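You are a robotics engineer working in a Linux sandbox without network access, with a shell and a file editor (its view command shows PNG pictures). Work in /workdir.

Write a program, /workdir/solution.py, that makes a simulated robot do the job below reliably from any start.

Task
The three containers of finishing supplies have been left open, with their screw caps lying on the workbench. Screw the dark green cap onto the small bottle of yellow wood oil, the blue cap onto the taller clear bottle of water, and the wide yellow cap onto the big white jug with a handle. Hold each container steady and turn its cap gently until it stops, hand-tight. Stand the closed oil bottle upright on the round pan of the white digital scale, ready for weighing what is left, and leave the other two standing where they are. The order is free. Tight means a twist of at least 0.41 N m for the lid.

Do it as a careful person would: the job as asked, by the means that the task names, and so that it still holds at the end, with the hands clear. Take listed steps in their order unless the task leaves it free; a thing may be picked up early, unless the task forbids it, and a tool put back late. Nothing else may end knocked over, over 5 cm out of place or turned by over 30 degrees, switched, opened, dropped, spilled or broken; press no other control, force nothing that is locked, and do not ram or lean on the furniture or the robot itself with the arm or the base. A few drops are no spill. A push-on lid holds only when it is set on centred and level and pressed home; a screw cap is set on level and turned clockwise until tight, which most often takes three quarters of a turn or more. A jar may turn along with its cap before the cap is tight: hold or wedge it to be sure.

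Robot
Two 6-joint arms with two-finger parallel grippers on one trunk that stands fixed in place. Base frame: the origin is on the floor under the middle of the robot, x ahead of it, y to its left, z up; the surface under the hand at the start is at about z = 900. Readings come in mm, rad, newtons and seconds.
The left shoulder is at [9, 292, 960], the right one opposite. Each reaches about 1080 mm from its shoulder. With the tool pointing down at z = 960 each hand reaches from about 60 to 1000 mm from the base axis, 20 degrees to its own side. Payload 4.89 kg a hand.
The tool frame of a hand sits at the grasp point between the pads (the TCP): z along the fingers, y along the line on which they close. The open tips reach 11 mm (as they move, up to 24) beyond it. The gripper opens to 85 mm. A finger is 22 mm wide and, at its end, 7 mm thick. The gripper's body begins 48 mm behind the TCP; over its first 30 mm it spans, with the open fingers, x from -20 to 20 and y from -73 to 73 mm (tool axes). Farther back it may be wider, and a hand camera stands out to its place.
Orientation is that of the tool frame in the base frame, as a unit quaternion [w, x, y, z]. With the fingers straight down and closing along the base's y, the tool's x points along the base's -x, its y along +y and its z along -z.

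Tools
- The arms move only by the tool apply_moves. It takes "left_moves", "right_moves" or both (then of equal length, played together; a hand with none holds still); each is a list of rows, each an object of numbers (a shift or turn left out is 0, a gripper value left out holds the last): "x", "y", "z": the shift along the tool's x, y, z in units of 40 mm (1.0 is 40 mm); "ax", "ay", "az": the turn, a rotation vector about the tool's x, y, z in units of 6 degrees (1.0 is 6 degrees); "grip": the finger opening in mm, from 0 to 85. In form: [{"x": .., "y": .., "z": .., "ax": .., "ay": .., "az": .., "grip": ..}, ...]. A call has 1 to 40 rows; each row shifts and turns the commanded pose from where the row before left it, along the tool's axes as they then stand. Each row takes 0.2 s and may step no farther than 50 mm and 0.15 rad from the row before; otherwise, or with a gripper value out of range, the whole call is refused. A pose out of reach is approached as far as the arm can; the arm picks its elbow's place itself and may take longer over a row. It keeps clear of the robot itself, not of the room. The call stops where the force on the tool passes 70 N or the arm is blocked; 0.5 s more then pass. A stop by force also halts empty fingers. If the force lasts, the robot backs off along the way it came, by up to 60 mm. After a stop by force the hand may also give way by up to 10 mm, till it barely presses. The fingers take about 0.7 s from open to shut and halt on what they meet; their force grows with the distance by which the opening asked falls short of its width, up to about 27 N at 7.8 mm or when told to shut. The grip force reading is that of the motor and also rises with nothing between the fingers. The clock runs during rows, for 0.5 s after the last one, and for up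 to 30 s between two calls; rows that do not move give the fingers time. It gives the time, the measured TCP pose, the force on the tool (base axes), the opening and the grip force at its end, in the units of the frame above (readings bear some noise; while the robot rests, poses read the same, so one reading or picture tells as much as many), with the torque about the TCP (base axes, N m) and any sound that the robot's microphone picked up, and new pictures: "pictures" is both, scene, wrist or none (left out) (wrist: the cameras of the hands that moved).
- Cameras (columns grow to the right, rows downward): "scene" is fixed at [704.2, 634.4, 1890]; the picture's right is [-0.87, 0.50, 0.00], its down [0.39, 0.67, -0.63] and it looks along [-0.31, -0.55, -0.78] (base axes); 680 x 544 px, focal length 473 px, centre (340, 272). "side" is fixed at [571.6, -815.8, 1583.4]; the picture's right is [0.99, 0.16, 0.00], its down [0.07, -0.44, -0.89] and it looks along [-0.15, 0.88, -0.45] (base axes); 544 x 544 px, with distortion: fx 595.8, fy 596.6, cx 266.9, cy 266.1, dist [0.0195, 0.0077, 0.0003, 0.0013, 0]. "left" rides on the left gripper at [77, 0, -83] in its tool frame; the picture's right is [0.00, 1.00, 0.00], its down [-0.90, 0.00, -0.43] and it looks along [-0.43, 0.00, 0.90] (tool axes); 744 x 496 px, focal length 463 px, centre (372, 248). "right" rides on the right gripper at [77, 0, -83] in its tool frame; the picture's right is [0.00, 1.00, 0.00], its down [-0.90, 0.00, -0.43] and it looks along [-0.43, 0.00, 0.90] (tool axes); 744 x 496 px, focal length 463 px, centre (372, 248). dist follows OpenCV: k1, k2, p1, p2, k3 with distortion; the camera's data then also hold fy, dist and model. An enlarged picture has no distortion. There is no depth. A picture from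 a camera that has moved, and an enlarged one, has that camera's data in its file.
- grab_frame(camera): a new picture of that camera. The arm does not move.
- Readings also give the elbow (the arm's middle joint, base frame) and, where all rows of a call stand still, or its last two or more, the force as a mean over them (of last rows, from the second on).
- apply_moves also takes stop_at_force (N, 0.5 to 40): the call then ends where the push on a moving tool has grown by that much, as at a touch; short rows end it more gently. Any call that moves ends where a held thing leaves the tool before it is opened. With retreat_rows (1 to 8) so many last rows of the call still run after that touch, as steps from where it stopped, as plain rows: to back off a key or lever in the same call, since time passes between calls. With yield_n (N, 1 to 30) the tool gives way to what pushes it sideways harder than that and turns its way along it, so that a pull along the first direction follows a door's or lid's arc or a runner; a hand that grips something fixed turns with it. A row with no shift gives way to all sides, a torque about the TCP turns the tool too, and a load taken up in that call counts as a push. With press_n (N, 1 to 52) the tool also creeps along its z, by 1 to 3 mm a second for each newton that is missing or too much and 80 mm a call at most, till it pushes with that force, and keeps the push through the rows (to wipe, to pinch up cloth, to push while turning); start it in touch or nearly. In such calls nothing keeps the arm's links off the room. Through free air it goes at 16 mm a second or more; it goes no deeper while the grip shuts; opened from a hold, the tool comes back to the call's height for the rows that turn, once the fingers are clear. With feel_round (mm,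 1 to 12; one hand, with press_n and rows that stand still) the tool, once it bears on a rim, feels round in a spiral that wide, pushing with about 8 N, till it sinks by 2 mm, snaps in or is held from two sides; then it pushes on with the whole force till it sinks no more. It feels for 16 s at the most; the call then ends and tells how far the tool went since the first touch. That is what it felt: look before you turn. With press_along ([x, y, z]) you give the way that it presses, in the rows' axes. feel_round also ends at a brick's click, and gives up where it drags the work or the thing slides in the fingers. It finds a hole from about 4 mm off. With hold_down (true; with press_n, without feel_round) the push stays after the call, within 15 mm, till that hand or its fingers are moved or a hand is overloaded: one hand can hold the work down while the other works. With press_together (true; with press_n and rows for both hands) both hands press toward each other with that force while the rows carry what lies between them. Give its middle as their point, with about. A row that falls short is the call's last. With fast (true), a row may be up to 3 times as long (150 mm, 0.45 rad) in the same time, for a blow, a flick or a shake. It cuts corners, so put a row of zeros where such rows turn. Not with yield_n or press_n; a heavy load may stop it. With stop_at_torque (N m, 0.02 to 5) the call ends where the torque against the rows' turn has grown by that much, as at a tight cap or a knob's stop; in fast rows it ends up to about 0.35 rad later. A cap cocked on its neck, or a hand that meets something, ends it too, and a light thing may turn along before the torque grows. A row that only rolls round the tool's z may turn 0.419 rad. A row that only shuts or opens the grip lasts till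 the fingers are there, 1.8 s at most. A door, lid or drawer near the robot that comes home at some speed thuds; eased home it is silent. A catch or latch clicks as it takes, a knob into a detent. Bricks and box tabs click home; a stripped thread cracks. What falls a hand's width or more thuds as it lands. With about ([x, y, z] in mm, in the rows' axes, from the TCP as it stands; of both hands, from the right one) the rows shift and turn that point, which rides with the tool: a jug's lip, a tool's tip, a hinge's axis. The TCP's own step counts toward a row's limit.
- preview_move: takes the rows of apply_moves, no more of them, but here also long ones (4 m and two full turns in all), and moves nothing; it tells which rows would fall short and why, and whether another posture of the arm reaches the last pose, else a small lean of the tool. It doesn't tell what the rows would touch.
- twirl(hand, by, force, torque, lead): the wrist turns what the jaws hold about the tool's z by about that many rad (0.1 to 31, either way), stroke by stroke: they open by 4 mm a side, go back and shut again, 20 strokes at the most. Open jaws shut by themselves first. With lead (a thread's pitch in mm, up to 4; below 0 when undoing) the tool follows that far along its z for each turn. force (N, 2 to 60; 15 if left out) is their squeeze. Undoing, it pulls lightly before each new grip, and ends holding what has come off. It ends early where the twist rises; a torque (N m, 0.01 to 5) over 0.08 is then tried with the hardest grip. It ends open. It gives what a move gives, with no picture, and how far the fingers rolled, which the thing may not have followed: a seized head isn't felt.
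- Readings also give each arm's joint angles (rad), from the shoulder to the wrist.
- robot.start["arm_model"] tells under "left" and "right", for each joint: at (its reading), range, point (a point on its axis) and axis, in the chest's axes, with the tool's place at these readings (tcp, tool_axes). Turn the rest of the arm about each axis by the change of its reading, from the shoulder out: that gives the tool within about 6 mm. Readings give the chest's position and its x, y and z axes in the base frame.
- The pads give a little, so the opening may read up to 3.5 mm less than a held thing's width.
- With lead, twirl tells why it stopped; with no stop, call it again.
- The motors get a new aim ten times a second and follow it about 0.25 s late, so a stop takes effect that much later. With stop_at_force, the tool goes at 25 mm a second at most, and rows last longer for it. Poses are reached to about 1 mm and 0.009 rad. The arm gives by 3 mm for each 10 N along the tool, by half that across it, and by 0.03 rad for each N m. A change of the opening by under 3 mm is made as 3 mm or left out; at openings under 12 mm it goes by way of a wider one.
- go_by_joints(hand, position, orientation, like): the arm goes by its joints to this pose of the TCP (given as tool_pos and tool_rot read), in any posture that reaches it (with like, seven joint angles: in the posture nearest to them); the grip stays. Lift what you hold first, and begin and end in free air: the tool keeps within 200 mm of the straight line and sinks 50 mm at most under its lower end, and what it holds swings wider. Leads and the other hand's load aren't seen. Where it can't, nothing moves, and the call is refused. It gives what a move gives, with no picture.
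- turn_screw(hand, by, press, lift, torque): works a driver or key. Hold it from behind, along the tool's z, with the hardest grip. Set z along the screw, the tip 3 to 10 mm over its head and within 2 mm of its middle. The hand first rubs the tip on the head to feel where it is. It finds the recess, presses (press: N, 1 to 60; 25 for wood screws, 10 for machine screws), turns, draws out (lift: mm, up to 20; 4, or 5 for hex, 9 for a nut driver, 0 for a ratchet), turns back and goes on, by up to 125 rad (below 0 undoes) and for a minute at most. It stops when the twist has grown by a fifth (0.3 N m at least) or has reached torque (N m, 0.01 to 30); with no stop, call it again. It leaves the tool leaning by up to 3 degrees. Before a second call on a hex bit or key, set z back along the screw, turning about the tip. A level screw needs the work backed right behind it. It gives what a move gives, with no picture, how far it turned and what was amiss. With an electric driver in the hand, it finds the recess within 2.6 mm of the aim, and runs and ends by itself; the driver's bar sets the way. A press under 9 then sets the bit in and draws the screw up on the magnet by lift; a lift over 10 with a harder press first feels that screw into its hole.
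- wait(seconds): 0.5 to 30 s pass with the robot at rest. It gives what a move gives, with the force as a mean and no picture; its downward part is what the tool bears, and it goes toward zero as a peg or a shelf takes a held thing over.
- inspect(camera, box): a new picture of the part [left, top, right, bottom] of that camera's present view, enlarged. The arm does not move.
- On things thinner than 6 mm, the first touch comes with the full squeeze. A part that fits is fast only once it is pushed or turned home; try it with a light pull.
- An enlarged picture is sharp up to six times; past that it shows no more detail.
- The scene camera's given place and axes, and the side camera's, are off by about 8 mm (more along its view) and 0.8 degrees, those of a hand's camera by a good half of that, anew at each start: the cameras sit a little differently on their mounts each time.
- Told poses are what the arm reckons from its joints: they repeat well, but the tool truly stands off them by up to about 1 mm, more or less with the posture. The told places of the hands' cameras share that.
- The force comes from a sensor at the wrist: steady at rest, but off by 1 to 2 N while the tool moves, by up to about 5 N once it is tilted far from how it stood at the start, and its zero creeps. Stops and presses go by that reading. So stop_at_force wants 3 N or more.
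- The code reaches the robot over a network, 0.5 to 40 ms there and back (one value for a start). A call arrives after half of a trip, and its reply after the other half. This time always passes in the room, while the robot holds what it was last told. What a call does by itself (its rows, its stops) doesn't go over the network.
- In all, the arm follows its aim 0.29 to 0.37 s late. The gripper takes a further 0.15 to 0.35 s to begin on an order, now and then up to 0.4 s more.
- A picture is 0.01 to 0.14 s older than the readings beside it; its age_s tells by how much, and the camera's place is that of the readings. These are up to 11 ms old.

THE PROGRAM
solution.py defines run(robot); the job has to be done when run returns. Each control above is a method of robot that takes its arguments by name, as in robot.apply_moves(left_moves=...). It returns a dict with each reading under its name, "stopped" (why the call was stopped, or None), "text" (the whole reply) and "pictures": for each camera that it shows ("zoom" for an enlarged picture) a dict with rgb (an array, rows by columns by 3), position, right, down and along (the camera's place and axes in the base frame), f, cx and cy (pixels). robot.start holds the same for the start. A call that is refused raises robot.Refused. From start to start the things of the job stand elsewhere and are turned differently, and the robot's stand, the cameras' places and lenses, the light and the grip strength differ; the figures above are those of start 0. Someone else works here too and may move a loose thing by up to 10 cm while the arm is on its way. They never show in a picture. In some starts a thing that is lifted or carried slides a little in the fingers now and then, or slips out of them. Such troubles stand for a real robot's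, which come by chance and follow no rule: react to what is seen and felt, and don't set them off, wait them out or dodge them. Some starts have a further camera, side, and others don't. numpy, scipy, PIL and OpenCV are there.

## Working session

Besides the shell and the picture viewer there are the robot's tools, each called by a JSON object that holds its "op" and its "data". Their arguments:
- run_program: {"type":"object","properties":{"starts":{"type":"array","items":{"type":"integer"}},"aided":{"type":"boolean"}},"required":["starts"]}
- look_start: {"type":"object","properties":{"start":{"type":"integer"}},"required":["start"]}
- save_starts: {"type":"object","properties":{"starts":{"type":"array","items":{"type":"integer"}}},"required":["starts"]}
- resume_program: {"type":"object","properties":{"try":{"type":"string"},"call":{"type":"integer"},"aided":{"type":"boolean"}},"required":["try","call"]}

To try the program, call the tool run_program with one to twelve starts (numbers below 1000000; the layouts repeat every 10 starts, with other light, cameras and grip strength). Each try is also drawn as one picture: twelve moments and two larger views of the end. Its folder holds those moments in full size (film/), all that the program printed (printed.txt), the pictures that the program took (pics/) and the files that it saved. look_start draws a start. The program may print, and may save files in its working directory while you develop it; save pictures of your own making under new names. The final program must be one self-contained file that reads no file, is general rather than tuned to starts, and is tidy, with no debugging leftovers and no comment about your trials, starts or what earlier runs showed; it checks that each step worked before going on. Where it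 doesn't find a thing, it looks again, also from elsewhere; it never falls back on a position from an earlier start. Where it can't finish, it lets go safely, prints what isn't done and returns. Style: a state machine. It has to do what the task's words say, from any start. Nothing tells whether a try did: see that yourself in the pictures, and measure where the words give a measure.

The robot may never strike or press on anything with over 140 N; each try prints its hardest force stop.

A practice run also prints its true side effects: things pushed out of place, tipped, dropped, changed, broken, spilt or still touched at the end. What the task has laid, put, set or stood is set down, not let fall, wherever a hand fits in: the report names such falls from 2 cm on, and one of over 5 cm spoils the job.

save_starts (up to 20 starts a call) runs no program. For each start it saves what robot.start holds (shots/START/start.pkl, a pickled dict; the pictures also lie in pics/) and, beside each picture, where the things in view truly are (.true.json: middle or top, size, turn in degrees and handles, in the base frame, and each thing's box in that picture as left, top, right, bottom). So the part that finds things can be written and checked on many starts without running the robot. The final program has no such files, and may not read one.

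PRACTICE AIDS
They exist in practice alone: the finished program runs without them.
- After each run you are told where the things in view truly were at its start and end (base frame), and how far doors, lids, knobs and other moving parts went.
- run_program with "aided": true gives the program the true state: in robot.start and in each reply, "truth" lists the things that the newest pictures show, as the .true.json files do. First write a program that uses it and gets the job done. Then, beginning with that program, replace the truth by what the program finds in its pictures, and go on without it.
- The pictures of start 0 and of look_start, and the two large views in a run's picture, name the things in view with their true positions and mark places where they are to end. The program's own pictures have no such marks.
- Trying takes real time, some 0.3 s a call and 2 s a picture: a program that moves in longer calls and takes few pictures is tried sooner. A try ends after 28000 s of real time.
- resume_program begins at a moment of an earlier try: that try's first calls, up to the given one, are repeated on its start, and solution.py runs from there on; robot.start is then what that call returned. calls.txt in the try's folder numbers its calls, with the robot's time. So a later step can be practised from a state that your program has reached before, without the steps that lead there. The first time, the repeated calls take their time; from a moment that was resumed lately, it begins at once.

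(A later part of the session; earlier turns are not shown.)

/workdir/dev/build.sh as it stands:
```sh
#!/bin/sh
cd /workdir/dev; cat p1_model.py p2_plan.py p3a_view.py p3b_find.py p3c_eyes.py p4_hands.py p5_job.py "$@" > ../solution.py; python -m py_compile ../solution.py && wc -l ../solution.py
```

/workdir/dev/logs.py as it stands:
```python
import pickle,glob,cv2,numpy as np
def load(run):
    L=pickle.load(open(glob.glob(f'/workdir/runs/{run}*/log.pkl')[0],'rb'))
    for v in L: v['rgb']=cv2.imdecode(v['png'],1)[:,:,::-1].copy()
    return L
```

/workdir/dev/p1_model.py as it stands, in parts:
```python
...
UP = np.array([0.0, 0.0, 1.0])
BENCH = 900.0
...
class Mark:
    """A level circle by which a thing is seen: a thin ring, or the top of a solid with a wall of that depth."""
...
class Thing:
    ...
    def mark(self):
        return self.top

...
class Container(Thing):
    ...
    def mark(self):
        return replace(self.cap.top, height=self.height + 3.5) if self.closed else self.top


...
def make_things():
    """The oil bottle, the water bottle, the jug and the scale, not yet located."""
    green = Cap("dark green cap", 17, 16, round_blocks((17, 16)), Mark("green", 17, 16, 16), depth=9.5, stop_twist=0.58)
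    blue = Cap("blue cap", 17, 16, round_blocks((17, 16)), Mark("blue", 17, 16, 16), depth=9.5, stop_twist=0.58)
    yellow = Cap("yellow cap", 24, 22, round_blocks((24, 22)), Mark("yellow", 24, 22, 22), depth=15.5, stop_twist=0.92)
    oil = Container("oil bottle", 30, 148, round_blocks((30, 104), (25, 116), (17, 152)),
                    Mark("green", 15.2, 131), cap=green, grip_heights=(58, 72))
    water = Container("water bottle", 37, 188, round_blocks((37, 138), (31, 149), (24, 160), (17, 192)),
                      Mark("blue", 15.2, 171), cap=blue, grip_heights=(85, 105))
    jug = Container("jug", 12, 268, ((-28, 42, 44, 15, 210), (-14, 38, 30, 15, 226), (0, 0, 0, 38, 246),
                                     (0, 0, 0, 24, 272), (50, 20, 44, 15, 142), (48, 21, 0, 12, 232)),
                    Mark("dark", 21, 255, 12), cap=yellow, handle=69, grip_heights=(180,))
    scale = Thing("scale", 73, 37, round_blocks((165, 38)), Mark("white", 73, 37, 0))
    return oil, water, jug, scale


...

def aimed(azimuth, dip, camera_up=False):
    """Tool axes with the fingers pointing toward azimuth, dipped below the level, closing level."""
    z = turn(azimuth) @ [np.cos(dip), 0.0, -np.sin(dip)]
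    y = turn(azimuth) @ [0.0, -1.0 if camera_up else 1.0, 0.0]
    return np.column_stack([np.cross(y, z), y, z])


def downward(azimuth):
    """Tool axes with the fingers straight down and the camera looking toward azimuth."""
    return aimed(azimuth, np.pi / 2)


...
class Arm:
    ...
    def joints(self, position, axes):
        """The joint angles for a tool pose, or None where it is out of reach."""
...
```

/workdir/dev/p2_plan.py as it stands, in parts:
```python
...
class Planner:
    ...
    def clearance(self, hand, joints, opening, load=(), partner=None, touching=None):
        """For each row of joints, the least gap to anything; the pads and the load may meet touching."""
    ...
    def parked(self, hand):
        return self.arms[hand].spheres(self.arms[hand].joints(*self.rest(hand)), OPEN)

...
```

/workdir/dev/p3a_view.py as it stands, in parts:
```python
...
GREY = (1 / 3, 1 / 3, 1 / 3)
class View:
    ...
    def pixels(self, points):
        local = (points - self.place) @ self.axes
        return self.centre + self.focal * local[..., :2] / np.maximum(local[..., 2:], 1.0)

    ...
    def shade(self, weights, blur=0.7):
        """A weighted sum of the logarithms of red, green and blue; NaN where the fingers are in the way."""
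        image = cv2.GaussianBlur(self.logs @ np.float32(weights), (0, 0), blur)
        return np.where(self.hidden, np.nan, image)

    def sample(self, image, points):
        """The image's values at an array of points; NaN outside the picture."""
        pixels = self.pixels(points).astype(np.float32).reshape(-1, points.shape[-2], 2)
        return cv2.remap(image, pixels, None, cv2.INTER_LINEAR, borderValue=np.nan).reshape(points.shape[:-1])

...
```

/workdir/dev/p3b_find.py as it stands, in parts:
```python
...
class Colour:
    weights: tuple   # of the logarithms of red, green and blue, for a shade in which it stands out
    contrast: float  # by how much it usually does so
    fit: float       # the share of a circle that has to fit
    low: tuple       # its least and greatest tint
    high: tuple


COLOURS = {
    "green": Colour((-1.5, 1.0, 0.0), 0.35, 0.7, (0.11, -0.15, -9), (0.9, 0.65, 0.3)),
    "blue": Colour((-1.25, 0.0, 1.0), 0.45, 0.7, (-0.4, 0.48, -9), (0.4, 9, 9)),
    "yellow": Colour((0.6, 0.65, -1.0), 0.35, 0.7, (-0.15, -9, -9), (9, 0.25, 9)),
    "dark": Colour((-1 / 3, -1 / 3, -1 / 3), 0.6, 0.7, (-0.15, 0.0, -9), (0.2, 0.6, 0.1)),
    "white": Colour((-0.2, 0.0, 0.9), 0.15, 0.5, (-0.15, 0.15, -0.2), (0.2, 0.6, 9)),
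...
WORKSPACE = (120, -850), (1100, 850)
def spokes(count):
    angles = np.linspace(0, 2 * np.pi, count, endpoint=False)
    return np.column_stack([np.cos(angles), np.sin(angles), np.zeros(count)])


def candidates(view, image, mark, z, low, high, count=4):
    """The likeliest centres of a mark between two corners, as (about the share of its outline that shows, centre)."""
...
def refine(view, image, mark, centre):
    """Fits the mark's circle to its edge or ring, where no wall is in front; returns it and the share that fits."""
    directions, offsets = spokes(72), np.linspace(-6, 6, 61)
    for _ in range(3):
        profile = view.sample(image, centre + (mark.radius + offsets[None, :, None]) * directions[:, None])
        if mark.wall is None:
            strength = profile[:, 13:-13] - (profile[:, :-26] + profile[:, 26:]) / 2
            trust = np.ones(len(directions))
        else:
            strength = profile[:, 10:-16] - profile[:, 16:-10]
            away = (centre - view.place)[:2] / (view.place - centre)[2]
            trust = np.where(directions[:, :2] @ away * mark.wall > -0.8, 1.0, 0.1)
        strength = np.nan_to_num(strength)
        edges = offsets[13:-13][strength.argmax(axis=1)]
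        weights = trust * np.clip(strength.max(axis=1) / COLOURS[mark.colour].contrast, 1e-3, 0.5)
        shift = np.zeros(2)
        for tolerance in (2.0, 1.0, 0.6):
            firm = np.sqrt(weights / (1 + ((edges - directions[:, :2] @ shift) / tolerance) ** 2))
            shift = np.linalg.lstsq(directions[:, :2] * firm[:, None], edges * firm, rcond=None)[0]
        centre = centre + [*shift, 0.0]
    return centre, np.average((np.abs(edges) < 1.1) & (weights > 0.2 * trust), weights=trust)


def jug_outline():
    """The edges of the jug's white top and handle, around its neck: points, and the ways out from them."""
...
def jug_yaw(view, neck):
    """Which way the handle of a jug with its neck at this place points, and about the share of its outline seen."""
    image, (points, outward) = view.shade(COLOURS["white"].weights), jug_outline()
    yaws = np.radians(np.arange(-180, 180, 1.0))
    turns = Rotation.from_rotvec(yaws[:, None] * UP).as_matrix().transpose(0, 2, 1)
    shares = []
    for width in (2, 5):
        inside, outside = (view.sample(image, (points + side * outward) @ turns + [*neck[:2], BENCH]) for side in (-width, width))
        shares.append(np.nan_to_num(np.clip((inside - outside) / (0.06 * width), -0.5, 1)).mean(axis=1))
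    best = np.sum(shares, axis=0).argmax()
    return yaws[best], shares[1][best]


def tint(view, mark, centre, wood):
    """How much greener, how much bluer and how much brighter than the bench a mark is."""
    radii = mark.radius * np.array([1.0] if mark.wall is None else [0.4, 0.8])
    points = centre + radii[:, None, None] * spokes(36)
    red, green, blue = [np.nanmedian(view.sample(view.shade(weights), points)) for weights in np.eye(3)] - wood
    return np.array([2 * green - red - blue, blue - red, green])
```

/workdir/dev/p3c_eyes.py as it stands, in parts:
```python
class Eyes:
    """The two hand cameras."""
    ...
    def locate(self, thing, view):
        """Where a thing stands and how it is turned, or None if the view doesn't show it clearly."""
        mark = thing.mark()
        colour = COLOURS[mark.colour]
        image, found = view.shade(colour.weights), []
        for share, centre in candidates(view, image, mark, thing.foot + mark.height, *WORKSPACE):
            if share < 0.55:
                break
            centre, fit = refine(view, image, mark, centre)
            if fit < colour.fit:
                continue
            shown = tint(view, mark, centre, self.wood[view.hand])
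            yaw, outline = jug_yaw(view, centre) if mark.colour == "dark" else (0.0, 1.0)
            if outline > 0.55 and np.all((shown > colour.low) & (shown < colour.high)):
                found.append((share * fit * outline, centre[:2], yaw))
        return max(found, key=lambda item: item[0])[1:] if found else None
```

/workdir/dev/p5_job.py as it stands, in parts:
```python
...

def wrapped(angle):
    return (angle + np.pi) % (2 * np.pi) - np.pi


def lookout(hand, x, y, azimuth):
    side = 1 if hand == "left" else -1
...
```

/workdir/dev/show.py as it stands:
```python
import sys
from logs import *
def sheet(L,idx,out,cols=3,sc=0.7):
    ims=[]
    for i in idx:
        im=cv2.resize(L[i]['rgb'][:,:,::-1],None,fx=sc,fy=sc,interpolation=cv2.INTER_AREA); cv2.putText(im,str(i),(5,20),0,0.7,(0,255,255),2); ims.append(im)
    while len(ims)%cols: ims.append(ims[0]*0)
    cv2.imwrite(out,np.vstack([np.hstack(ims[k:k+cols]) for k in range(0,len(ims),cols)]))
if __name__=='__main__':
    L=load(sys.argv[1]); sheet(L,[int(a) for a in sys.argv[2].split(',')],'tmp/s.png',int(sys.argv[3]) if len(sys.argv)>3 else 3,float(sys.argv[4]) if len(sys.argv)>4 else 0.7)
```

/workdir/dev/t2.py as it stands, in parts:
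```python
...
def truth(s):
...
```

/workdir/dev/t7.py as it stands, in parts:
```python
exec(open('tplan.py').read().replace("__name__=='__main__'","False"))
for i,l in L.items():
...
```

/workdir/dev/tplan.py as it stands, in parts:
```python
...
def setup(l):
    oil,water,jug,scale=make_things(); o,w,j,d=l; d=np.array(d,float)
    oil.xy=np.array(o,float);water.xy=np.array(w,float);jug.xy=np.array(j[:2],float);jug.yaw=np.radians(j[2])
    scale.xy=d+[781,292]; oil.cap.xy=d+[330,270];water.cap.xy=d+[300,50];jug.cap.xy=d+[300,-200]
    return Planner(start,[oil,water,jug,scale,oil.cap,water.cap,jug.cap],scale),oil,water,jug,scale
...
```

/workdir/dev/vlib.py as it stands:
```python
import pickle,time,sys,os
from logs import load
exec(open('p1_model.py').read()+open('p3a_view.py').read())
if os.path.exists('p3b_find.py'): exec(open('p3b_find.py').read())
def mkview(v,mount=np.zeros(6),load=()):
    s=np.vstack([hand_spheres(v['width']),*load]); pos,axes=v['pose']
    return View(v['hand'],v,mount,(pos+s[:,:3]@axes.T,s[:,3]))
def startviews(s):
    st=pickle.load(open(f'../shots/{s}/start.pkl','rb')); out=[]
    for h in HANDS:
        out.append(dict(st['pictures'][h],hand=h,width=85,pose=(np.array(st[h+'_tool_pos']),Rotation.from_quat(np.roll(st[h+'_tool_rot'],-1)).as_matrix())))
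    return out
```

```bash
cd /workdir/dev; cat > ev.py <<'E'
import sys,numpy as np
from logs import load
def true_of(v,name,near=None):
    key={'oil bottle':'wood oil','water bottle':'clean water','jug':'water jug','scale':'scale pan'}.get(name); out=[]
    for t in v['truth'] or []:
        c=np.array(t.get('centre',t.get('top')),float)
        if key and t['name'].endswith(key): return c,t['yaw']
        if not key and t['name']=='lid' and near is not None and np.linalg.norm(c[:2]-near)<30: return c,0
    return None,None
if __name__=='__main__':
    L=load(sys.argv[1]); a,b=(int(x) for x in sys.argv[2:4]) if len(sys.argv)>3 else (0,999)
    for i,v in enumerate(L):
        if not a<=i<b: continue
        out=[]
        for n,r in v.get('found',{}).items():
            s=n.split()[-2][:3]+'C' if 'cap' in n else n[:3]
            if r is None: out.append('-'+s); continue
            c,y=true_of(v,n,r[0]); e='?'+str(r[0].round().astype(int).tolist()) if c is None else '(%.1f,%.1f)'%tuple(r[0]-c[:2])
            out.append(s+e+('y%.0f'%((np.degrees(r[1])-y+180)%360-180) if n=='jug' and c is not None else ''))
        w=[x for x in v['where'] if x not in('view','view_from','look_at','run','<listcomp>')]
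        print(i,v['hand'][0],v['pose'][0].round().astype(int).tolist(),w[0] if w else '',' '.join(out))
E
python ev.py 012_start0 | cut -c1-190; python ev.py 012_start5 | cut -c1-190
```

```text
0 l [330, 330, 1350] survey 
1 l [330, 330, 1350] survey 
2 l [330, 330, 1350] survey 
3 r [330, -330, 1350] survey 
4 r [330, -330, 1350] survey 
5 r [330, -329, 1349] survey 
6 l [330, 330, 1350] look_over sca(0.3,-2.5) oil(0.3,-1.2) -wat -jug greC(-0.1,-0.8) bluC?[300, 50] -yelC
7 r [330, -330, 1350] look_over wat(1.2,-2.6) -jug yelC?[300, -204]
8 l [521, 330, 1350] look_over -jug
9 r [521, -331, 1349] look_over -jug
10 l [420, 130, 1351] look_over -jug
11 r [420, -130, 1350] look_over jug(0.4,-2.7)y-2
12 l [300, 196, 1000] survey 
13 l [300, 197, 1000] survey 
14 l [300, 196, 999] survey 
15 r [300, 76, 1000] survey 
16 r [300, 77, 1000] survey 
17 r [300, 78, 1000] survey 
18 l [331, 330, 1350] look_over sca(0.6,-2.3) -oil -wat -jug greC(-0.2,-0.7) bluC?[300, 50] -yelC
19 r [330, -330, 1349] look_over -oil wat(0.5,-1.6) -jug yelC?[299, -203]
20 l [420, 130, 1350] look_over -oil -jug
21 r [420, -131, 1350] look_over oil(0.7,-1.5) jug(0.3,-2.4)y-2
22 r [330, 269, 1000] fetch_cap greC(-0.0,-2.1)
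23 r [330, 268, 950] fetch_cap greC(-0.1,-1.9)
24 r [330, 268, 925] fetch_cap 
25 r [440, 76, 1126] ready_hold oil(0.3,-1.6)
26 r [440, 76, 1126] ready_hold oil(0.4,-1.4)
27 r [440, 76, 1134] set_cap oil(0.9,-1.4)
28 r [439, 77, 1131] let_go oil(-0.4,-2.1)
29 l [330, 330, 1350] look_over sca(0.6,-1.9) oil(-0.6,0.3) -wat -jug bluC?[300, 50] -yelC
30 r [330, -330, 1350] look_over wat(0.5,-1.6) -jug yelC?[300, -203]
31 r [420, -131, 1350] look_over jug(0.4,-2.4)y-2
32 r [438, 78, 1146] ready_hold oil(-1.0,-1.5)
33 r [438, 77, 1146] ready_hold oil(-1.0,-1.5)
34 l [445, 76, 972] carry_bottle 
35 l [446, 77, 988] carry_bottle 
36 l [522, 120, 988] carry_bottle 
37 l [596, 170, 988] carry_bottle 
38 l [596, 170, 1021] carry_bottle 
39 l [779, 284, 1021] carry_bottle 
40 l [330, 331, 1349] look_over -oil -wat -jug bluC?[300, 50] -yelC
41 r [330, -330, 1350] look_over -oil wat(0.8,-1.7) -jug yelC?[300, -203]
42 r [421, -131, 1350] look_over -oil jug(0.3,-2.3)y-2
43 l [330, 330, 1350] look_over -oil -wat -jug bluC?[300, 50] -yelC
44 r [330, -330, 1350] look_over -oil wat(0.5,-1.8) -jug yelC?[300, -203]
45 r [420, -130, 1349] look_over -oil jug(0.3,-2.6)y-2
46 l [330, 330, 1351] look_over -oil -wat -jug bluC?[300, 50] -yelC
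47 r [331, -330, 1350] look_over -oil wat(0.6,-1.6) -jug yelC?[300, -203]
48 r [420, -130, 1350] look_over -oil jug(0.2,-2.4)y-2
49 l [330, 330, 1350] look_over -oil -wat -jug bluC?[300, 50] -yelC
50 r [330, -330, 1350] look_over -oil wat(0.6,-1.7) -jug yelC?[300, -203]
51 r [420, -131, 1351] look_over -oil jug(0.3,-2.5)y-2
0 l [330, 330, 1350] survey 
1 l [330, 330, 1350] survey 
2 l [330, 330, 1350] survey 
3 r [330, -329, 1350] survey 
4 r [330, -330, 1350] survey 
5 r [330, -330, 1350] survey 
6 l [330, 330, 1350] look_over sca(-1.0,0.6) oil(1.3,-0.5) -wat -jug greC?[429, 319] bluC?[400, 99] -yelC
7 r [329, -330, 1350] look_over -wat jug(-6.3,-0.1)y1 -yelC
8 l [520, 330, 1350] look_over wat(-0.1,-1.9) -yelC
9 r [520, -330, 1350] look_over -yelC
10 l [420, 130, 1350] look_over yelC?[400, -151]
11 l [400, 296, 1000] survey 
12 l [400, 296, 1000] survey 
13 l [399, 296, 999] survey 
14 r [401, -144, 1001] survey 
15 r [400, -144, 1000] survey 
16 r [400, -145, 1000] survey 
17 l [330, 331, 1350] look_over sca(-1.1,0.1) oil(0.6,-1.0) -wat -jug greC?[428, 319] bluC?[400, 99] -yelC
18 r [330, -330, 1350] look_over -wat jug(-4.2,0.0)y2 -yelC
19 r [420, -130, 1351] look_over wat(-3.0,-2.3) yelC(-3.2,-0.9)
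20 l [429, 319, 1000] fetch_cap greC(-1.1,-1.1)
21 l [428, 319, 950] fetch_cap greC(-1.2,-0.9)
22 l [429, 319, 926] fetch_cap 
23 l [614, 327, 1126] ready_hold oil(0.3,-0.9)
24 l [330, 330, 1350] look_over sca(-1.9,0.4) oil(0.2,-0.7) -wat -jug greC?[486, 255] bluC?[400, 99] -yelC
25 r [330, -330, 1351] look_over -wat -jug -yelC
26 r [520, -330, 1350] look_over -wat -jug -yelC
27 r [420, -130, 1350] look_over wat(-2.8,-2.4) -jug yelC(-2.9,-0.9)
28 l [330, 330, 1350] look_over -sca oil(0.9,-0.8) -wat -jug greC?[486, 255] bluC?[400, 99] -yelC
29 r [330, -330, 1350] look_over -sca -wat -jug -yelC
30 r [520, -331, 1350] look_over -sca -wat -jug -yelC
31 r [421, -130, 1350] look_over -sca wat(-2.6,-2.5) -jug yelC(-2.8,-1.0)
32 l [330, 330, 1350] look_over sca(-1.5,0.6) oil(0.4,-0.8) -wat -jug greC?[486, 255] bluC?[400, 99] -yelC
33 r [330, -330, 1350] look_over -wat jug(-4.2,-0.2)y2 yelC?[396, -152]
```

```bash
cd /workdir/dev; cat > why.py <<'E'
from vlib import *
import warnings; warnings.simplefilter('ignore')
def why(v,name,xy=None,mark=None):
    view=mkview(v,v['mount']); m,foot=v['marks'][name]; m=mark or Mark(*m); im=view.shade(COLOURS[m.colour].weights)
    xy=np.array(xy if xy is not None else v['belief'][name][0]); z=foot+m.height
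    vis=np.isfinite(view.sample(im,np.array([*xy,z])+(m.radius+3)*spokes(24)[None])).mean(); out=f'{name} vis {vis:.2f} px {view.pixels(np.array([*xy,z])).round()}'
    for sc,p in candidates(view,im,m,z,xy-15,xy+15,1):
        p,fit=refine(view,im,m,p); out+=f' share {sc:.2f} fit {fit:.2f} err {np.round(p[:2]-xy,1)} tint {np.round(tint(view,m,p,v["wood"]),2)}'
        if name=='jug': out+=' outline %.2f'%jug_yaw(view,p)[1]
    return out
if __name__=='__main__':
    L=load(sys.argv[1]); N={'oil':'oil bottle','wat':'water bottle','jug':'jug','sca':'scale','gre':'dark green cap','blu':'blue cap','yel':'yellow cap'}
    for a in sys.argv[2:]:
        i,n=a.split(':'); print(i,why(L[int(i)],N[n]))
E
python why.py 012_start0 18:oil 20:oil 40:oil 41:oil 18:wat 18:jug 19:jug; python why.py 012_start5 17:wat 18:wat 18:yel 25:jug 26:jug 27:jug 28:sca 24:sca 25:yel 26:yel;  python show.py 012_start5 17,18,25,26,27,28; cp tmp/s.png tmp/a.png; python show.py 012_start0 18,20,40; python -c "
import cv2,numpy as np; cv2.imwrite('tmp/s.png',np.vstack([cv2.imread('tmp/a.png'),cv2.imread('tmp/s.png')]))"
```

```text
18 oil bottle vis 1.00 px [ 98. 249.] share 0.84 fit 0.92 err [-0.4 -0. ] tint [ 0.09  0.16 -0.28]
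20 oil bottle vis 1.00 px [306. 155.] share 0.41 fit 0.67 err [0.3 0.7] tint [ 0.17  0.18 -0.37]
40 oil bottle vis 0.00 px [332. 538.]
41 oil bottle vis 0.00 px [897. 526.]
18 water bottle vis 0.00 px [-84. 256.] share 0.00 fit 0.00 err [-15. -15.] tint [nan nan nan]
18 jug vis 0.00 px [-358.  367.]
19 jug vis 0.42 px [538. 352.] share 0.50 fit 0.08 err [-9.   2.9] tint [ 0.04  0.1  -1.12] outline 0.44
17 water bottle vis 0.29 px [145. 378.] share 0.00 fit 0.14 err [ 16.7 -13.7] tint [-0.13  0.38 -2.16]
18 water bottle vis 0.00 px [810. 374.] share 0.00 fit 0.00 err [-15. -15.] tint [nan nan nan]
18 yellow cap vis 1.00 px [527. 170.] share 1.00 fit 0.74 err [-4.3 -0.5] tint [ 0.93 -1.01  0.4 ]
25 jug vis 1.00 px [351. 409.] share 0.93 fit 0.72 err [-13.    1.1] tint [ 0.06  0.26 -0.08] outline 0.39
26 jug vis 1.00 px [344. 170.] share 0.75 fit 0.96 err [ 2.1 -0.5] tint [ 0.06  0.27 -0.41] outline 0.40
27 jug vis 1.00 px [ 56. 317.] share 0.91 fit 0.71 err [-7.5 11. ] tint [ 0.05  0.27 -0.06] outline 0.42
28 scale vis 0.62 px [382. 479.] share 0.60 fit 0.49 err [ 0.9 -0.3] tint [0.04 0.32 0.41]
24 scale vis 0.71 px [383. 475.] share 0.66 fit 0.61 err [-0.8  0.2] tint [0.04 0.32 0.48]
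25 yellow cap vis 1.00 px [530. 163.] share 1.00 fit 0.44 err [-0.8 -1.4] tint [ 0.93 -1.    0.37]
26 yellow cap vis 0.00 px [560. -36.]
```

View /workdir/dev/tmp/s.png

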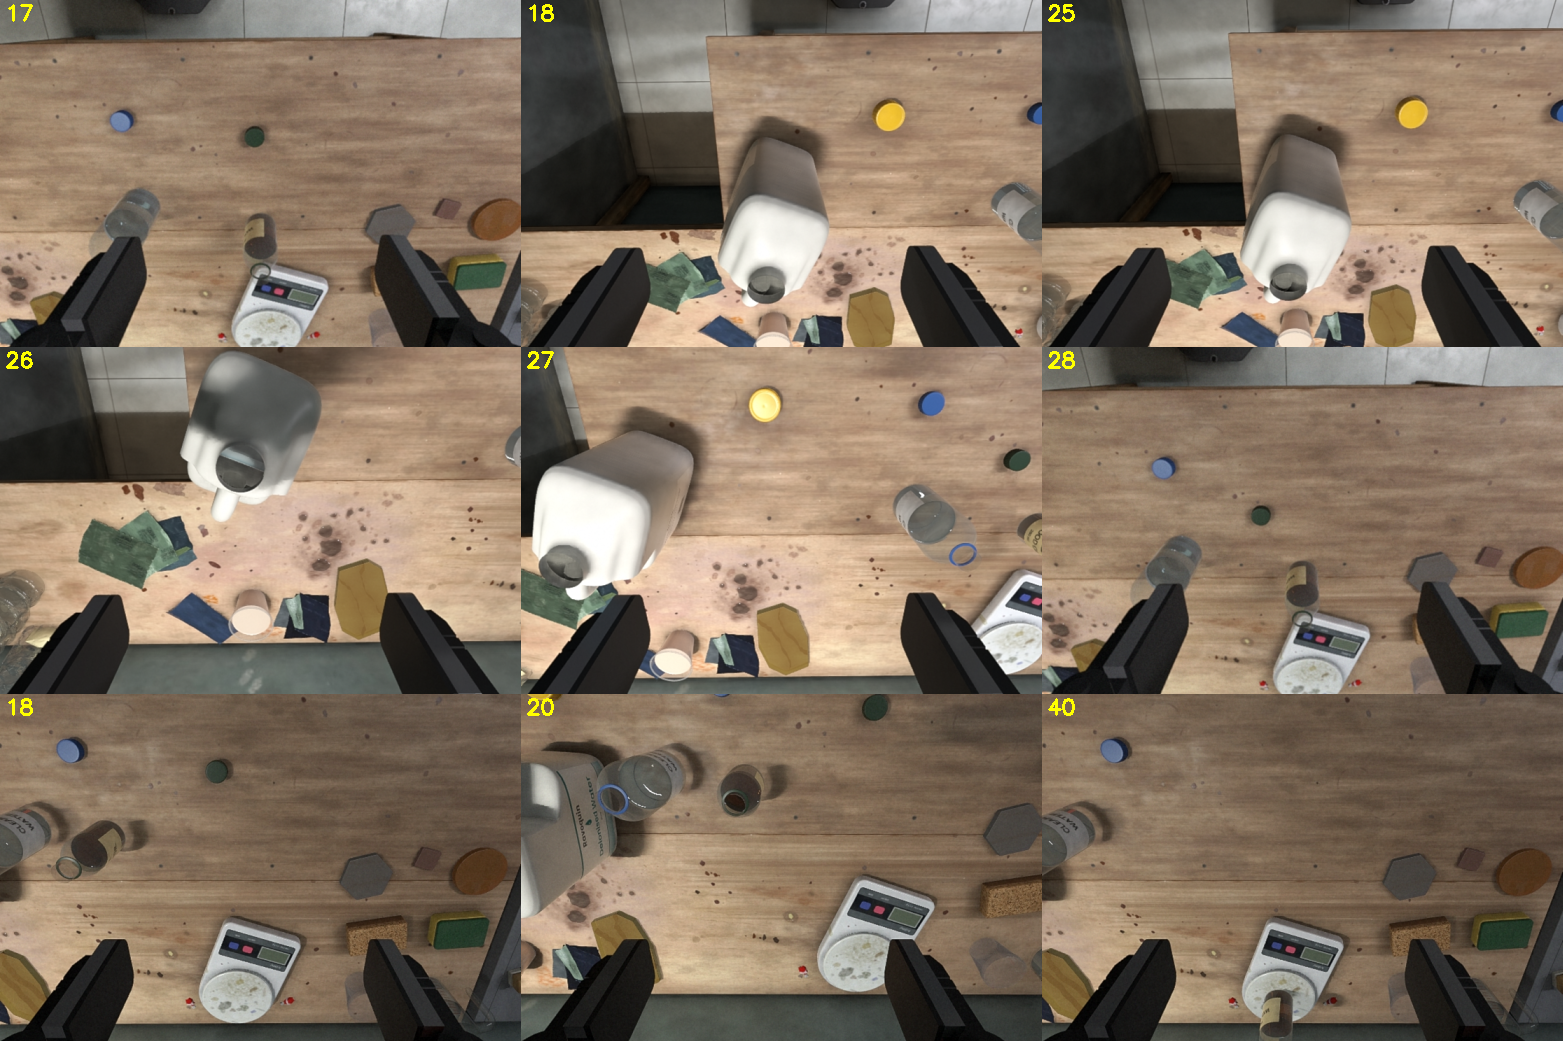

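```bash
cd /workdir/dev; cat > t8.py <<'E'
from vlib import *
ims=[]
for run,i,name,xy in (('012_start5',25,'yellow cap',(398,-150)),('012_start5',19,'yellow cap',(398,-150)),('012_start0',19,'yellow cap',(300,-202)),('012_start5',10,'yellow cap',(400,-150))):
    v=load(run)[i]; view=mkview(v,v['mount']); m,foot=v['marks'][name]; m=Mark(*m); k=6
    u,w=np.meshgrid(np.arange(-36,36,1/k),np.arange(-36,36,1/k)); P=np.dstack([u,w,0*u])+[*xy,foot+m.height]
    im=np.dstack([view.sample(np.ascontiguousarray(view.logs[...,i]),P) for i in (2,1,0)]); im=np.nan_to_num(np.exp(im)-8).clip(0,255).astype(np.uint8)
    sh=view.sample(view.shade(COLOURS['yellow'].weights),P); sh=cv2.cvtColor(cv2.normalize(np.nan_to_num(sh),None,0,255,cv2.NORM_MINMAX).astype(np.uint8),8)
    for x in (im,sh):
        for s in spokes(60): cv2.circle(x,tuple(((36+24*s[:2])*k).astype(int)),1,(0,0,255),-1)
    ims.append(np.vstack([im,sh]))
cv2.imwrite('tmp/s.png',np.hstack(ims))
E
python t8.py
```

```text
(no output)
```

View /workdir/dev/tmp/s.png

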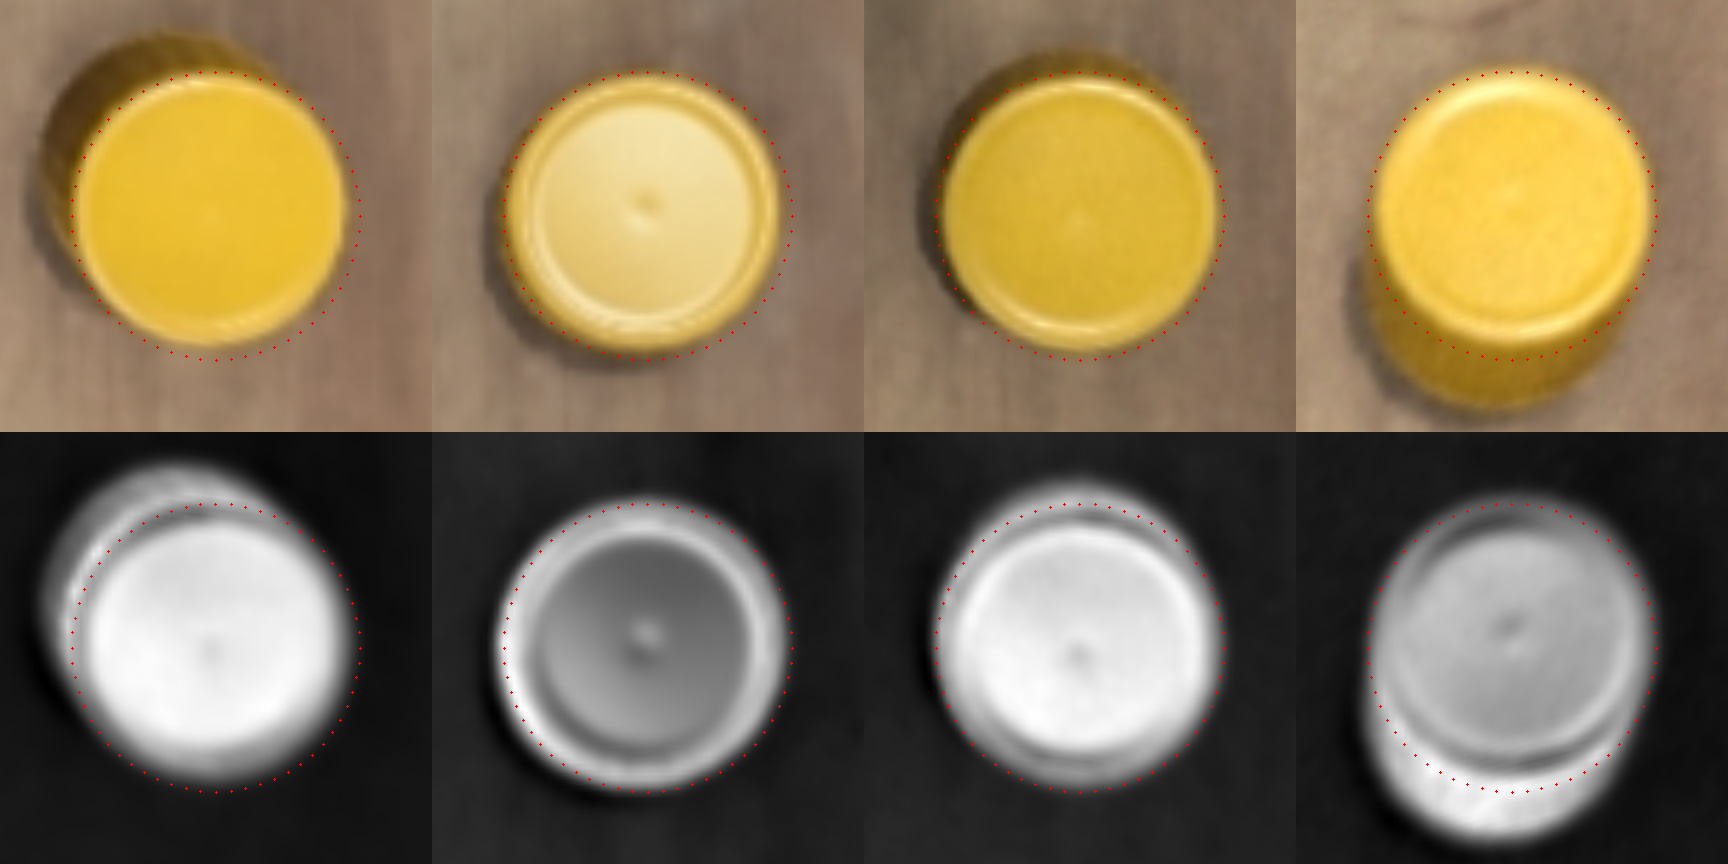

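```bash
cd /workdir/dev; python - <<'E'
s=open('p3b_find.py').read()
s=s.replace("Colour((0.6, 0.65, -1.0), 0.35,","Colour((0.8, 0.8, -0.8), 0.35,")
s=s.replace("0.35, 0.7, (0.11, -0.15, -9)","0.35, 0.7, (0.06, -0.15, -9)")
s=s.replace("    return centre, np.average((np.abs(edges) < 1.1)","    slack = 0.8 + 0.7 * np.linalg.norm(centre - view.place) / view.focal\n    return centre, np.average((np.abs(edges) < slack)")
a=s.index('    image, (points, outward) ='); b=s.index('    best = np.sum(shares')
s=s[:a]+'''    images, (points, outward) = (view.shade(COLOURS["white"].weights), view.shade((-1.5, 0, 1.5))), jug_outline()
    yaws = np.radians(np.arange(-180, 180, 1.0))
    turns = Rotation.from_rotvec(yaws[:, None] * UP).as_matrix().transpose(0, 2, 1)
    shares = []
    for width in (2, 5):
        inside, outside = ((points + side * outward) @ turns + [*neck[:2], BENCH] for side in (-width, width))
        contrast = np.max([view.sample(image, inside) - view.sample(image, outside) for image in images], axis=0)
        shares.append(np.nan_to_num(np.clip(contrast / (0.06 * width), -0.5, 1)).mean(axis=1))
'''+s[b:]
open('p3b_find.py','w').write(s)
s=open('p1_model.py').read()
s=s.replace('Mark("yellow", 24, 22, 22)','Mark("yellow", 23.2, 21, 21)')
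open('p1_model.py','w').write(s)
E
cat > reg.py <<'E'
from vlib import *
import warnings,glob; warnings.simplefilter('ignore')
exec(open('p3c_eyes.py').read())
from ev import true_of
def things_for(v):
    oil,water,jug,scale=make_things(); D={t.name:t for t in (oil,water,jug,scale,oil.cap,water.cap,jug.cap)}
    for c,cl in zip((oil,water,jug),v['closed']): c.closed=cl
    for n,t in D.items(): t.foot=v['belief'][n][2]
    return D
def main(runs,allthings=True):
    S={}
    for run in runs:
        L=load(run); known={}
        for i,v in enumerate(L):
            if 'mount' not in v: continue
            view=mkview(v,v['mount']); E=Eyes.__new__(Eyes); E.wood={v['hand']:v['wood']}; D=things_for(v)
            far=v['pose'][0][2]>1340 and 'look_over' in v['where']
            for n in (D if far else v['found']):
                t=D[n]
                if 'cap' in n and (v['belief'][n][0] is None): continue
                c,y=true_of(v,n,v['belief'][n][0]); exact=c is not None
                if c is None: c=v['belief'][n][0]
                if c is None: continue
                m=t.mark(); z=t.foot+m.height; P=np.array([*c[:2],z])
                vis=np.isfinite(view.sample(view.shade(GREY),P+(m.radius+3)*spokes(24)[None])).mean()
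                ob=np.degrees(np.arctan2(np.linalg.norm((P-view.place)[:2]),view.place[2]-z))
                r=E.locate(t,view); s=S.setdefault((n,getattr(t,'closed',False),'far' if far else 'near'),dict(n=0,miss=[],bad=[],err=[],yaw=[]))
                tag=f"{run[:3]}s{run.split('start')[-1]}:{i}"
                if vis>0.9 and ob<42:
                    s['n']+=1
                    if r is None: s['miss'].append(tag)
                if r is not None:
                    e=r[0]-c[:2]; d=(P-view.place)[:2]; d/=np.linalg.norm(d)
                    if np.linalg.norm(e)>7: s['bad'].append((tag,e.round().tolist()))
                    elif exact: s['err'].append([e@d,np.cross(d,e)])
                    if n=='jug' and exact: s['yaw'].append((np.degrees(r[1])-y+180)%360-180)
    for k in sorted(S):
        s=S[k]; e=np.array(s['err']).reshape(-1,2)
        print(k,'n',s['n'],'miss',len(s['miss']),s['miss'][:6],'BAD',s['bad'][:4],'err along/across',e.mean(0).round(1),e.std(0).round(1),('yaw max %.0f'%np.abs(s['yaw']).max() if s['yaw'] else ''))
if __name__=='__main__':
    main([os.path.basename(d) for a in sys.argv[1:] for d in sorted(glob.glob(f'../runs/{a}*')) if os.path.exists(d+'/log.pkl')])
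E
sed -i "s#f'/workdir/runs/{run}\*/log.pkl')\[0\]#f'/workdir/runs/{run}/log.pkl' if 'start' in run else f'/workdir/runs/{run}*/log.pkl')[0]#" logs.py; time python reg.py 012
```

```text
('blue cap', False, 'far') n 24 miss 4 ['012s3:16', '012s3:18', '012s3:20', '012s3:29'] BAD [('012s3:14', [363.0, 233.0])] err along/across [ 0.3 -1.5] [0. 0.] 
('dark green cap', False, 'far') n 12 miss 0 [] BAD [] err along/across [ 0.3 -0.7] [0. 0.] 
('dark green cap', False, 'near') n 6 miss 0 [] BAD [] err along/across [-1.4 -0.9] [0.3 0.2] 
('jug', False, 'far') n 11 miss 0 [] BAD [] err along/across [-1.1 -0.7] [2.2 1.1] yaw max 2
('oil bottle', False, 'far') n 14 miss 2 ['012s0:10', '012s0:20'] BAD [] err along/across [ 0.1 -0.6] [0.7 0.6] 
('oil bottle', False, 'near') n 7 miss 0 [] BAD [] err along/across [-0.3 -0.8] [0.5 0.5] 
('oil bottle', True, 'far') n 2 miss 0 [] BAD [] err along/across [-1.8 -0.8] [0.8 0.4] 
('oil bottle', True, 'near') n 4 miss 0 [] BAD [] err along/across [-1.1 -1.1] [0.5 0.4] 
('scale', False, 'far') n 2 miss 0 [] BAD [] err along/across [-0.6 -1.2] [1.  1.7] 
('water bottle', False, 'far') n 24 miss 0 [] BAD [] err along/across [-0.7 -0.9] [1.3 0.8] 
('yellow cap', False, 'far') n 18 miss 0 [] BAD [] err along/across [-2.  -1.8] [0.2 0. ] 
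real	0m13.482s
user	0m14.132s
sys	0m1.310s
```

```bash
cd /workdir/dev; cat > fp.py <<'E'
# scores of true and false candidates that pass the tint gate
from reg import *
from t2 import truth
R={}
def scan(view,D,wood,T,tag):
    for n,t in D.items():
        m=t.mark(); col=COLOURS[m.colour]; im=view.shade(col.weights)
        for share,c in candidates(view,im,m,t.foot+m.height,*WORKSPACE):
            if share<0.5: break
            c,fit=refine(view,im,m,c); sh=tint(view,m,c,wood)
            if fit<0.4 or not np.all((sh>col.low)&(sh<col.high)): continue
            o=jug_yaw(view,c)[1] if m.colour=='dark' else 1
            if T.get(n,0) is None: continue
            ok=n in T and np.linalg.norm(c[:2]-T[n])<25
            R.setdefault((n,getattr(t,'closed',False)),[]).append((ok,round(share,2),round(float(fit),2),round(float(o),2),tag,c[:2].round().tolist(),sh.round(2).tolist()))
NM={'oil':'oil bottle','water':'water bottle','jug':'jug','pan':'scale','green':'dark green cap','blue':'blue cap','yellow':'yellow cap'}
for s in range(20):
    T={NM[k]:v for k,v in truth(s).items() if k in NM}
    for v in startviews(s):
        view=mkview(v); wood=np.median(view.logs[view.hidden==0],axis=0)
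        for closed in (False,True):
            D=things_for(dict(closed=[closed]*3,belief={n:(None,0,900) for n in NM.values()}))
            scan(view,{n:t for n,t in D.items() if not closed or hasattr(t,'closed')},wood,{} if closed else T,f"{s}{v['hand'][0]}")
for run in [os.path.basename(d) for a in sys.argv[1:] for d in sorted(glob.glob(f'../runs/{a}*')) if os.path.exists(d+'/log.pkl')]:
    L=load(run); s=int(run.split('start')[-1])
    for i,v in enumerate(L):
        if 'look_over' not in v['where']: continue
        T={NM[k]:x for k,x in truth(s%10).items() if k in NM}; D=things_for(v)
        for n in T:
            b=v['belief'][n][0]; c,_=true_of(v,n,b)
            if c is not None: T[n]=c[:2]
            elif b is not None and np.linalg.norm(b-T[n])<130: T[n]=b
        if v['belief']['oil bottle'][2]>900: T['oil bottle']=T['scale']
        scan(mkview(v,v['mount']),D,v['wood'],T,f'{run[:3]}s{s}:{i}')
for k,r in sorted(R.items()):
    t=np.array([a[1:4] for a in r if a[0]]).reshape(-1,3); q=t.prod(1)
    print(k,len(t),'true quality pct 5/15/30/50',np.percentile(q,[5,15,30,50]).round(2) if len(q) else '')
    for a in sorted([a for a in r if not a[0]],key=lambda a:-np.prod(a[1:4]))[:3]: print('     false %.2f'%np.prod(a[1:4]),a[1:])
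E
time python fp.py 012
```

```text
('blue cap', False) 72 true quality pct 5/15/30/50 [0.47 0.95 0.96 0.96]
     false 0.75 (0.94, 0.8, 1.0, '7r', [868.0, -459.0], [-0.03999999910593033, 0.6700000166893005, -0.5])
     false 0.67 (0.83, 0.81, 1.0, '4l', [712.0, 285.0], [-0.11999999731779099, 0.6700000166893005, -1.1299999952316284])
     false 0.59 (0.85, 0.7, 1.0, '012s3:14', [760.0, 283.0], [-0.20999999344348907, 0.7799999713897705, -1.0099999904632568])
('dark green cap', False) 39 true quality pct 5/15/30/50 [0.84 0.95 0.96 0.97]
     false 0.57 (0.89, 0.64, 1.0, '012s0:30', [501.0, -499.0], [0.1599999964237213, 0.3499999940395355, -2.109999895095825])
     false 0.53 (0.91, 0.58, 1.0, '12r', [548.0, -495.0], [0.18000000715255737, 0.33000001311302185, -1.9800000190734863])
     false 0.50 (0.85, 0.59, 1.0, '012s0:30', [502.0, -573.0], [0.15000000596046448, 0.3100000023841858, -2.1600000858306885])
('jug', False) 35 true quality pct 5/15/30/50 [0.25 0.34 0.45 0.7 ]
     false 0.24 (0.79, 0.49, 0.63, '3l', [524.0, 250.0], [-0.029999999329447746, 0.5600000023841858, -0.46000000834465027])
     false 0.21 (0.78, 0.59, 0.46, '10l', [508.0, 283.0], [0.20000000298023224, 0.3199999928474426, -0.15000000596046448])
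     false 0.21 (0.88, 0.63, 0.38, '12r', [521.0, 104.0], [-0.07000000029802322, 0.44999998807907104, -0.7699999809265137])
('jug', True) 0 true quality pct 5/15/30/50 
     false 0.66 (0.85, 0.78, 1.0, '7r', [564.0, -312.0], [-0.0, 0.1599999964237213, 0.44999998807907104])
     false 0.50 (0.7, 0.72, 1.0, '4r', [572.0, -289.0], [-0.019999999552965164, 0.17000000178813934, 0.5899999737739563])
     false 0.40 (0.81, 0.49, 1.0, '9r', [454.0, -334.0], [0.05000000074505806, 0.009999999776482582, 0.41999998688697815])
('oil bottle', False) 53 true quality pct 5/15/30/50 [0.39 0.49 0.83 0.9 ]
     false 0.27 (0.58, 0.47, 1.0, '16r', [672.0, -101.0], [0.05999999865889549, 0.47999998927116394, -0.05000000074505806])
('oil bottle', True) 3 true quality pct 5/15/30/50 [0.94 0.94 0.95 0.95]
     false 0.98 (1.0, 0.98, 1.0, '1r', [348.0, 165.0], [0.09000000357627869, 0.20999999344348907, -0.44999998807907104])
     false 0.98 (0.98, 1.0, 1.0, '16r', [575.0, 144.0], [0.07000000029802322, -0.009999999776482582, -0.3199999928474426])
     false 0.92 (0.93, 0.99, 1.0, '12l', [687.0, 14.0], [0.07999999821186066, 0.10999999940395355, 0.1599999964237213])
('scale', False) 48 true quality pct 5/15/30/50 [0.29 0.33 0.37 0.47]
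('water bottle', False) 61 true quality pct 5/15/30/50 [0.7  0.86 0.99 1.  ]
('water bottle', True) 0 true quality pct 5/15/30/50 
     false 0.43 (0.76, 0.56, 1.0, '13l', [586.0, 240.0], [-0.09000000357627869, 0.6299999952316284, -0.6200000047683716])
     false 0.42 (0.78, 0.54, 1.0, '12r', [561.0, 150.0], [-0.05000000074505806, 0.6399999856948853, -0.5199999809265137])
     false 0.41 (0.75, 0.54, 1.0, '19r', [582.0, 135.0], [-0.07999999821186066, 0.6299999952316284, -0.6399999856948853])
('yellow cap', False) 56 true quality pct 5/15/30/50 [0.93 0.95 0.97 0.98]
     false 0.45 (0.84, 0.53, 1.0, '012s3:18', [785.0, 770.0], [0.019999999552965164, -0.009999999776482582, 0.30000001192092896])
     false 0.41 (0.84, 0.49, 1.0, '012s3:29', [787.0, 769.0], [0.019999999552965164, -0.0, 0.30000001192092896])
     false 0.41 (0.67, 0.61, 1.0, '012s5:26', [954.0, -794.0], [0.15000000596046448, 0.019999999552965164, 0.33000001311302185])
real	0m31.837s
user	0m33.350s
sys	0m2.448s
```

```bash
cd /workdir/dev; python - <<'E'
s=open('p3b_find.py').read()
a=s.index('    fit: float '); b=s.index('WORKSPACE')
s=s[:a]+'''    sure: float      # a match this good counts anywhere; half as good, only where the thing was last seen
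    low: tuple       # its least and greatest tint
    high: tuple


COLOURS = {
    "green": Colour((-1.5, 1.0, 0.0), 0.35, 0.85, (0.13, -0.15, -9), (0.9, 0.65, 0.3)),
    "green ring": Colour((-1.5, 1.0, 0.0), 0.35, 0.65, (0.04, -0.15, -9), (0.9, 0.6, 0.3)),
    "blue": Colour((-1.25, 0.0, 1.0), 0.45, 0.87, (-0.4, 0.48, -9), (0.4, 9, 9)),
    "blue ring": Colour((-1.25, 0.0, 1.0), 0.45, 0.65, (-0.4, 0.48, -9), (0.4, 9, 9)),
    "yellow": Colour((0.8, 0.8, -0.8), 0.35, 0.85, (-0.15, -9, -9), (9, 0.25, 9)),
    "dark": Colour((-1 / 3, -1 / 3, -1 / 3), 0.6, 0.55, (-0.15, 0.0, -9), (0.2, 0.6, 0.1)),
    "white": Colour((-0.2, 0.0, 0.9), 0.15, 0.5, (-0.15, 0.15, -0.2), (0.2, 0.6, 9)),
}
'''+s[b:]
open('p3b_find.py','w').write(s)
s=open('p1_model.py').read()
s=s.replace('Mark("green", 15.2','Mark("green ring", 15.2').replace('Mark("blue", 15.2','Mark("blue ring", 15.2')
open('p1_model.py','w').write(s)
s=open('p3c_eyes.py').read()
a=s.index('        image, found ='); 
s=s[:a]+'''        image, found = view.shade(colour.weights), []
        for share, centre in candidates(view, image, mark, thing.foot + mark.height, *WORKSPACE):
            if share < colour.sure / 2:
                break
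            centre, fit = refine(view, image, mark, centre)
            yaw, outline = jug_yaw(view, centre) if mark.colour == "dark" else (0.0, 1.0)
            expected = thing.xy is not None and np.linalg.norm(centre[:2] - thing.xy) < 10 and abs(wrapped(yaw - thing.yaw)) < 0.2
            match = share * fit * outline * (2 if expected else 1)
            if match > colour.sure:
                shown = tint(view, mark, centre, self.wood[view.hand])
                if np.all((shown > colour.low) & (shown < colour.high)):
                    found.append((match, centre[:2], yaw))
        return max(found, key=lambda item: item[0])[1:] if found else None
'''
open('p3c_eyes.py','w').write(s)
s=open('p5_job.py').read()
w='''def wrapped(angle):
    return (angle + np.pi) % (2 * np.pi) - np.pi


'''
s=s.replace(w,''); open('p5_job.py','w').write(s)
s=open('p1_model.py').read(); s=s.replace("def aimed(",w+"def aimed("); open('p1_model.py','w').write(s)
s=open('reg.py').read().replace("t.foot=v['belief'][n][2]","t.xy,t.yaw,t.foot=v['belief'][n]"); open('reg.py','w').write(s)
E
python reg.py 012 | cut -c1-200
cat > t9.py <<'E'
exec(open('tplan.py').read().replace("__name__=='__main__'","False"))
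P,oil,water,jug,scale=setup(L[0]); arm=P.arms['left']
for az in (-70,-40,0,40,70):
    print('az',az)
    for y in (50,130,230,330,400,450,500,550):
        print('%4d'%y,''.join('%5s'%('.' if (q:=arm.joints(np.array([x,y,1350.]),downward(np.radians(az)))) is None else '%.0f'%P.clearance('left',q,85,partner=P.parked('right'))[0]) for x in (200,260,330,420,520,600,660,700,740)))
    if az==-40: break
E
python t9.py
```

```text
('blue cap', False, 'far') n 24 miss 3 ['012s3:16', '012s3:18', '012s3:20'] BAD [] err along/across [ 0.3 -1.5] [0. 0.] 
('dark green cap', False, 'far') n 12 miss 0 [] BAD [] err along/across [ 0.3 -0.7] [0. 0.] 
('dark green cap', False, 'near') n 6 miss 0 [] BAD [] err along/across [-1.4 -0.9] [0.3 0.2] 
('jug', False, 'far') n 11 miss 1 ['012s0:9'] BAD [] err along/across [-1.1 -0.7] [2.3 1.1] yaw max 2
('oil bottle', False, 'far') n 14 miss 2 ['012s0:10', '012s0:20'] BAD [] err along/across [ 0.1 -0.6] [0.7 0.6] 
('oil bottle', False, 'near') n 7 miss 0 [] BAD [] err along/across [-0.3 -0.8] [0.5 0.5] 
('oil bottle', True, 'far') n 2 miss 0 [] BAD [] err along/across [-1.8 -0.8] [0.8 0.4] 
('oil bottle', True, 'near') n 4 miss 0 [] BAD [] err along/across [-1.1 -1.1] [0.5 0.4] 
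('scale', False, 'far') n 2 miss 0 [] BAD [('012s5:19', [-7.0, -7.0])] err along/across [-0.5 -1.4] [1.  1.7] 
('water bottle', False, 'far') n 24 miss 0 [] BAD [] err along/across [-0.7 -0.9] [1.3 0.8] 
('yellow cap', False, 'far') n 18 miss 0 [] BAD [] err along/across [-2.  -1.8] [0.2 0. ] 
az -70
  50    69   86   86   85   77    .    .    .    .
 130    81   83   85   86   83   72    .    .    .
 230    73   77   82   85   85   80    .    .    .
 330     .   71   78   84   86   82   74    .    .
 400     .    .    .   83   86   83   75    .    .
 450     .    .    .    .   86   83   75    .    .
 500     .    .    .    .    .    .   74    .    .
 550     .    .    .    .    .    .    .    .    .
az -40
  50    69   86   86   85   77    .    .    .    .
 130    81   83   85   86   83   72    .    .    .
 230    73   77   82   85   85   80    .    .    .
 330     .   71   78   84   86   82   74    .    .
 400     .    .    .   83   86   83   75    .    .
 450     .    .    .    .   86   83   75    .    .
 500     .    .    .    .    .    .   74    .    .
 550     .    .    .    .    .    .    .    .    .
```

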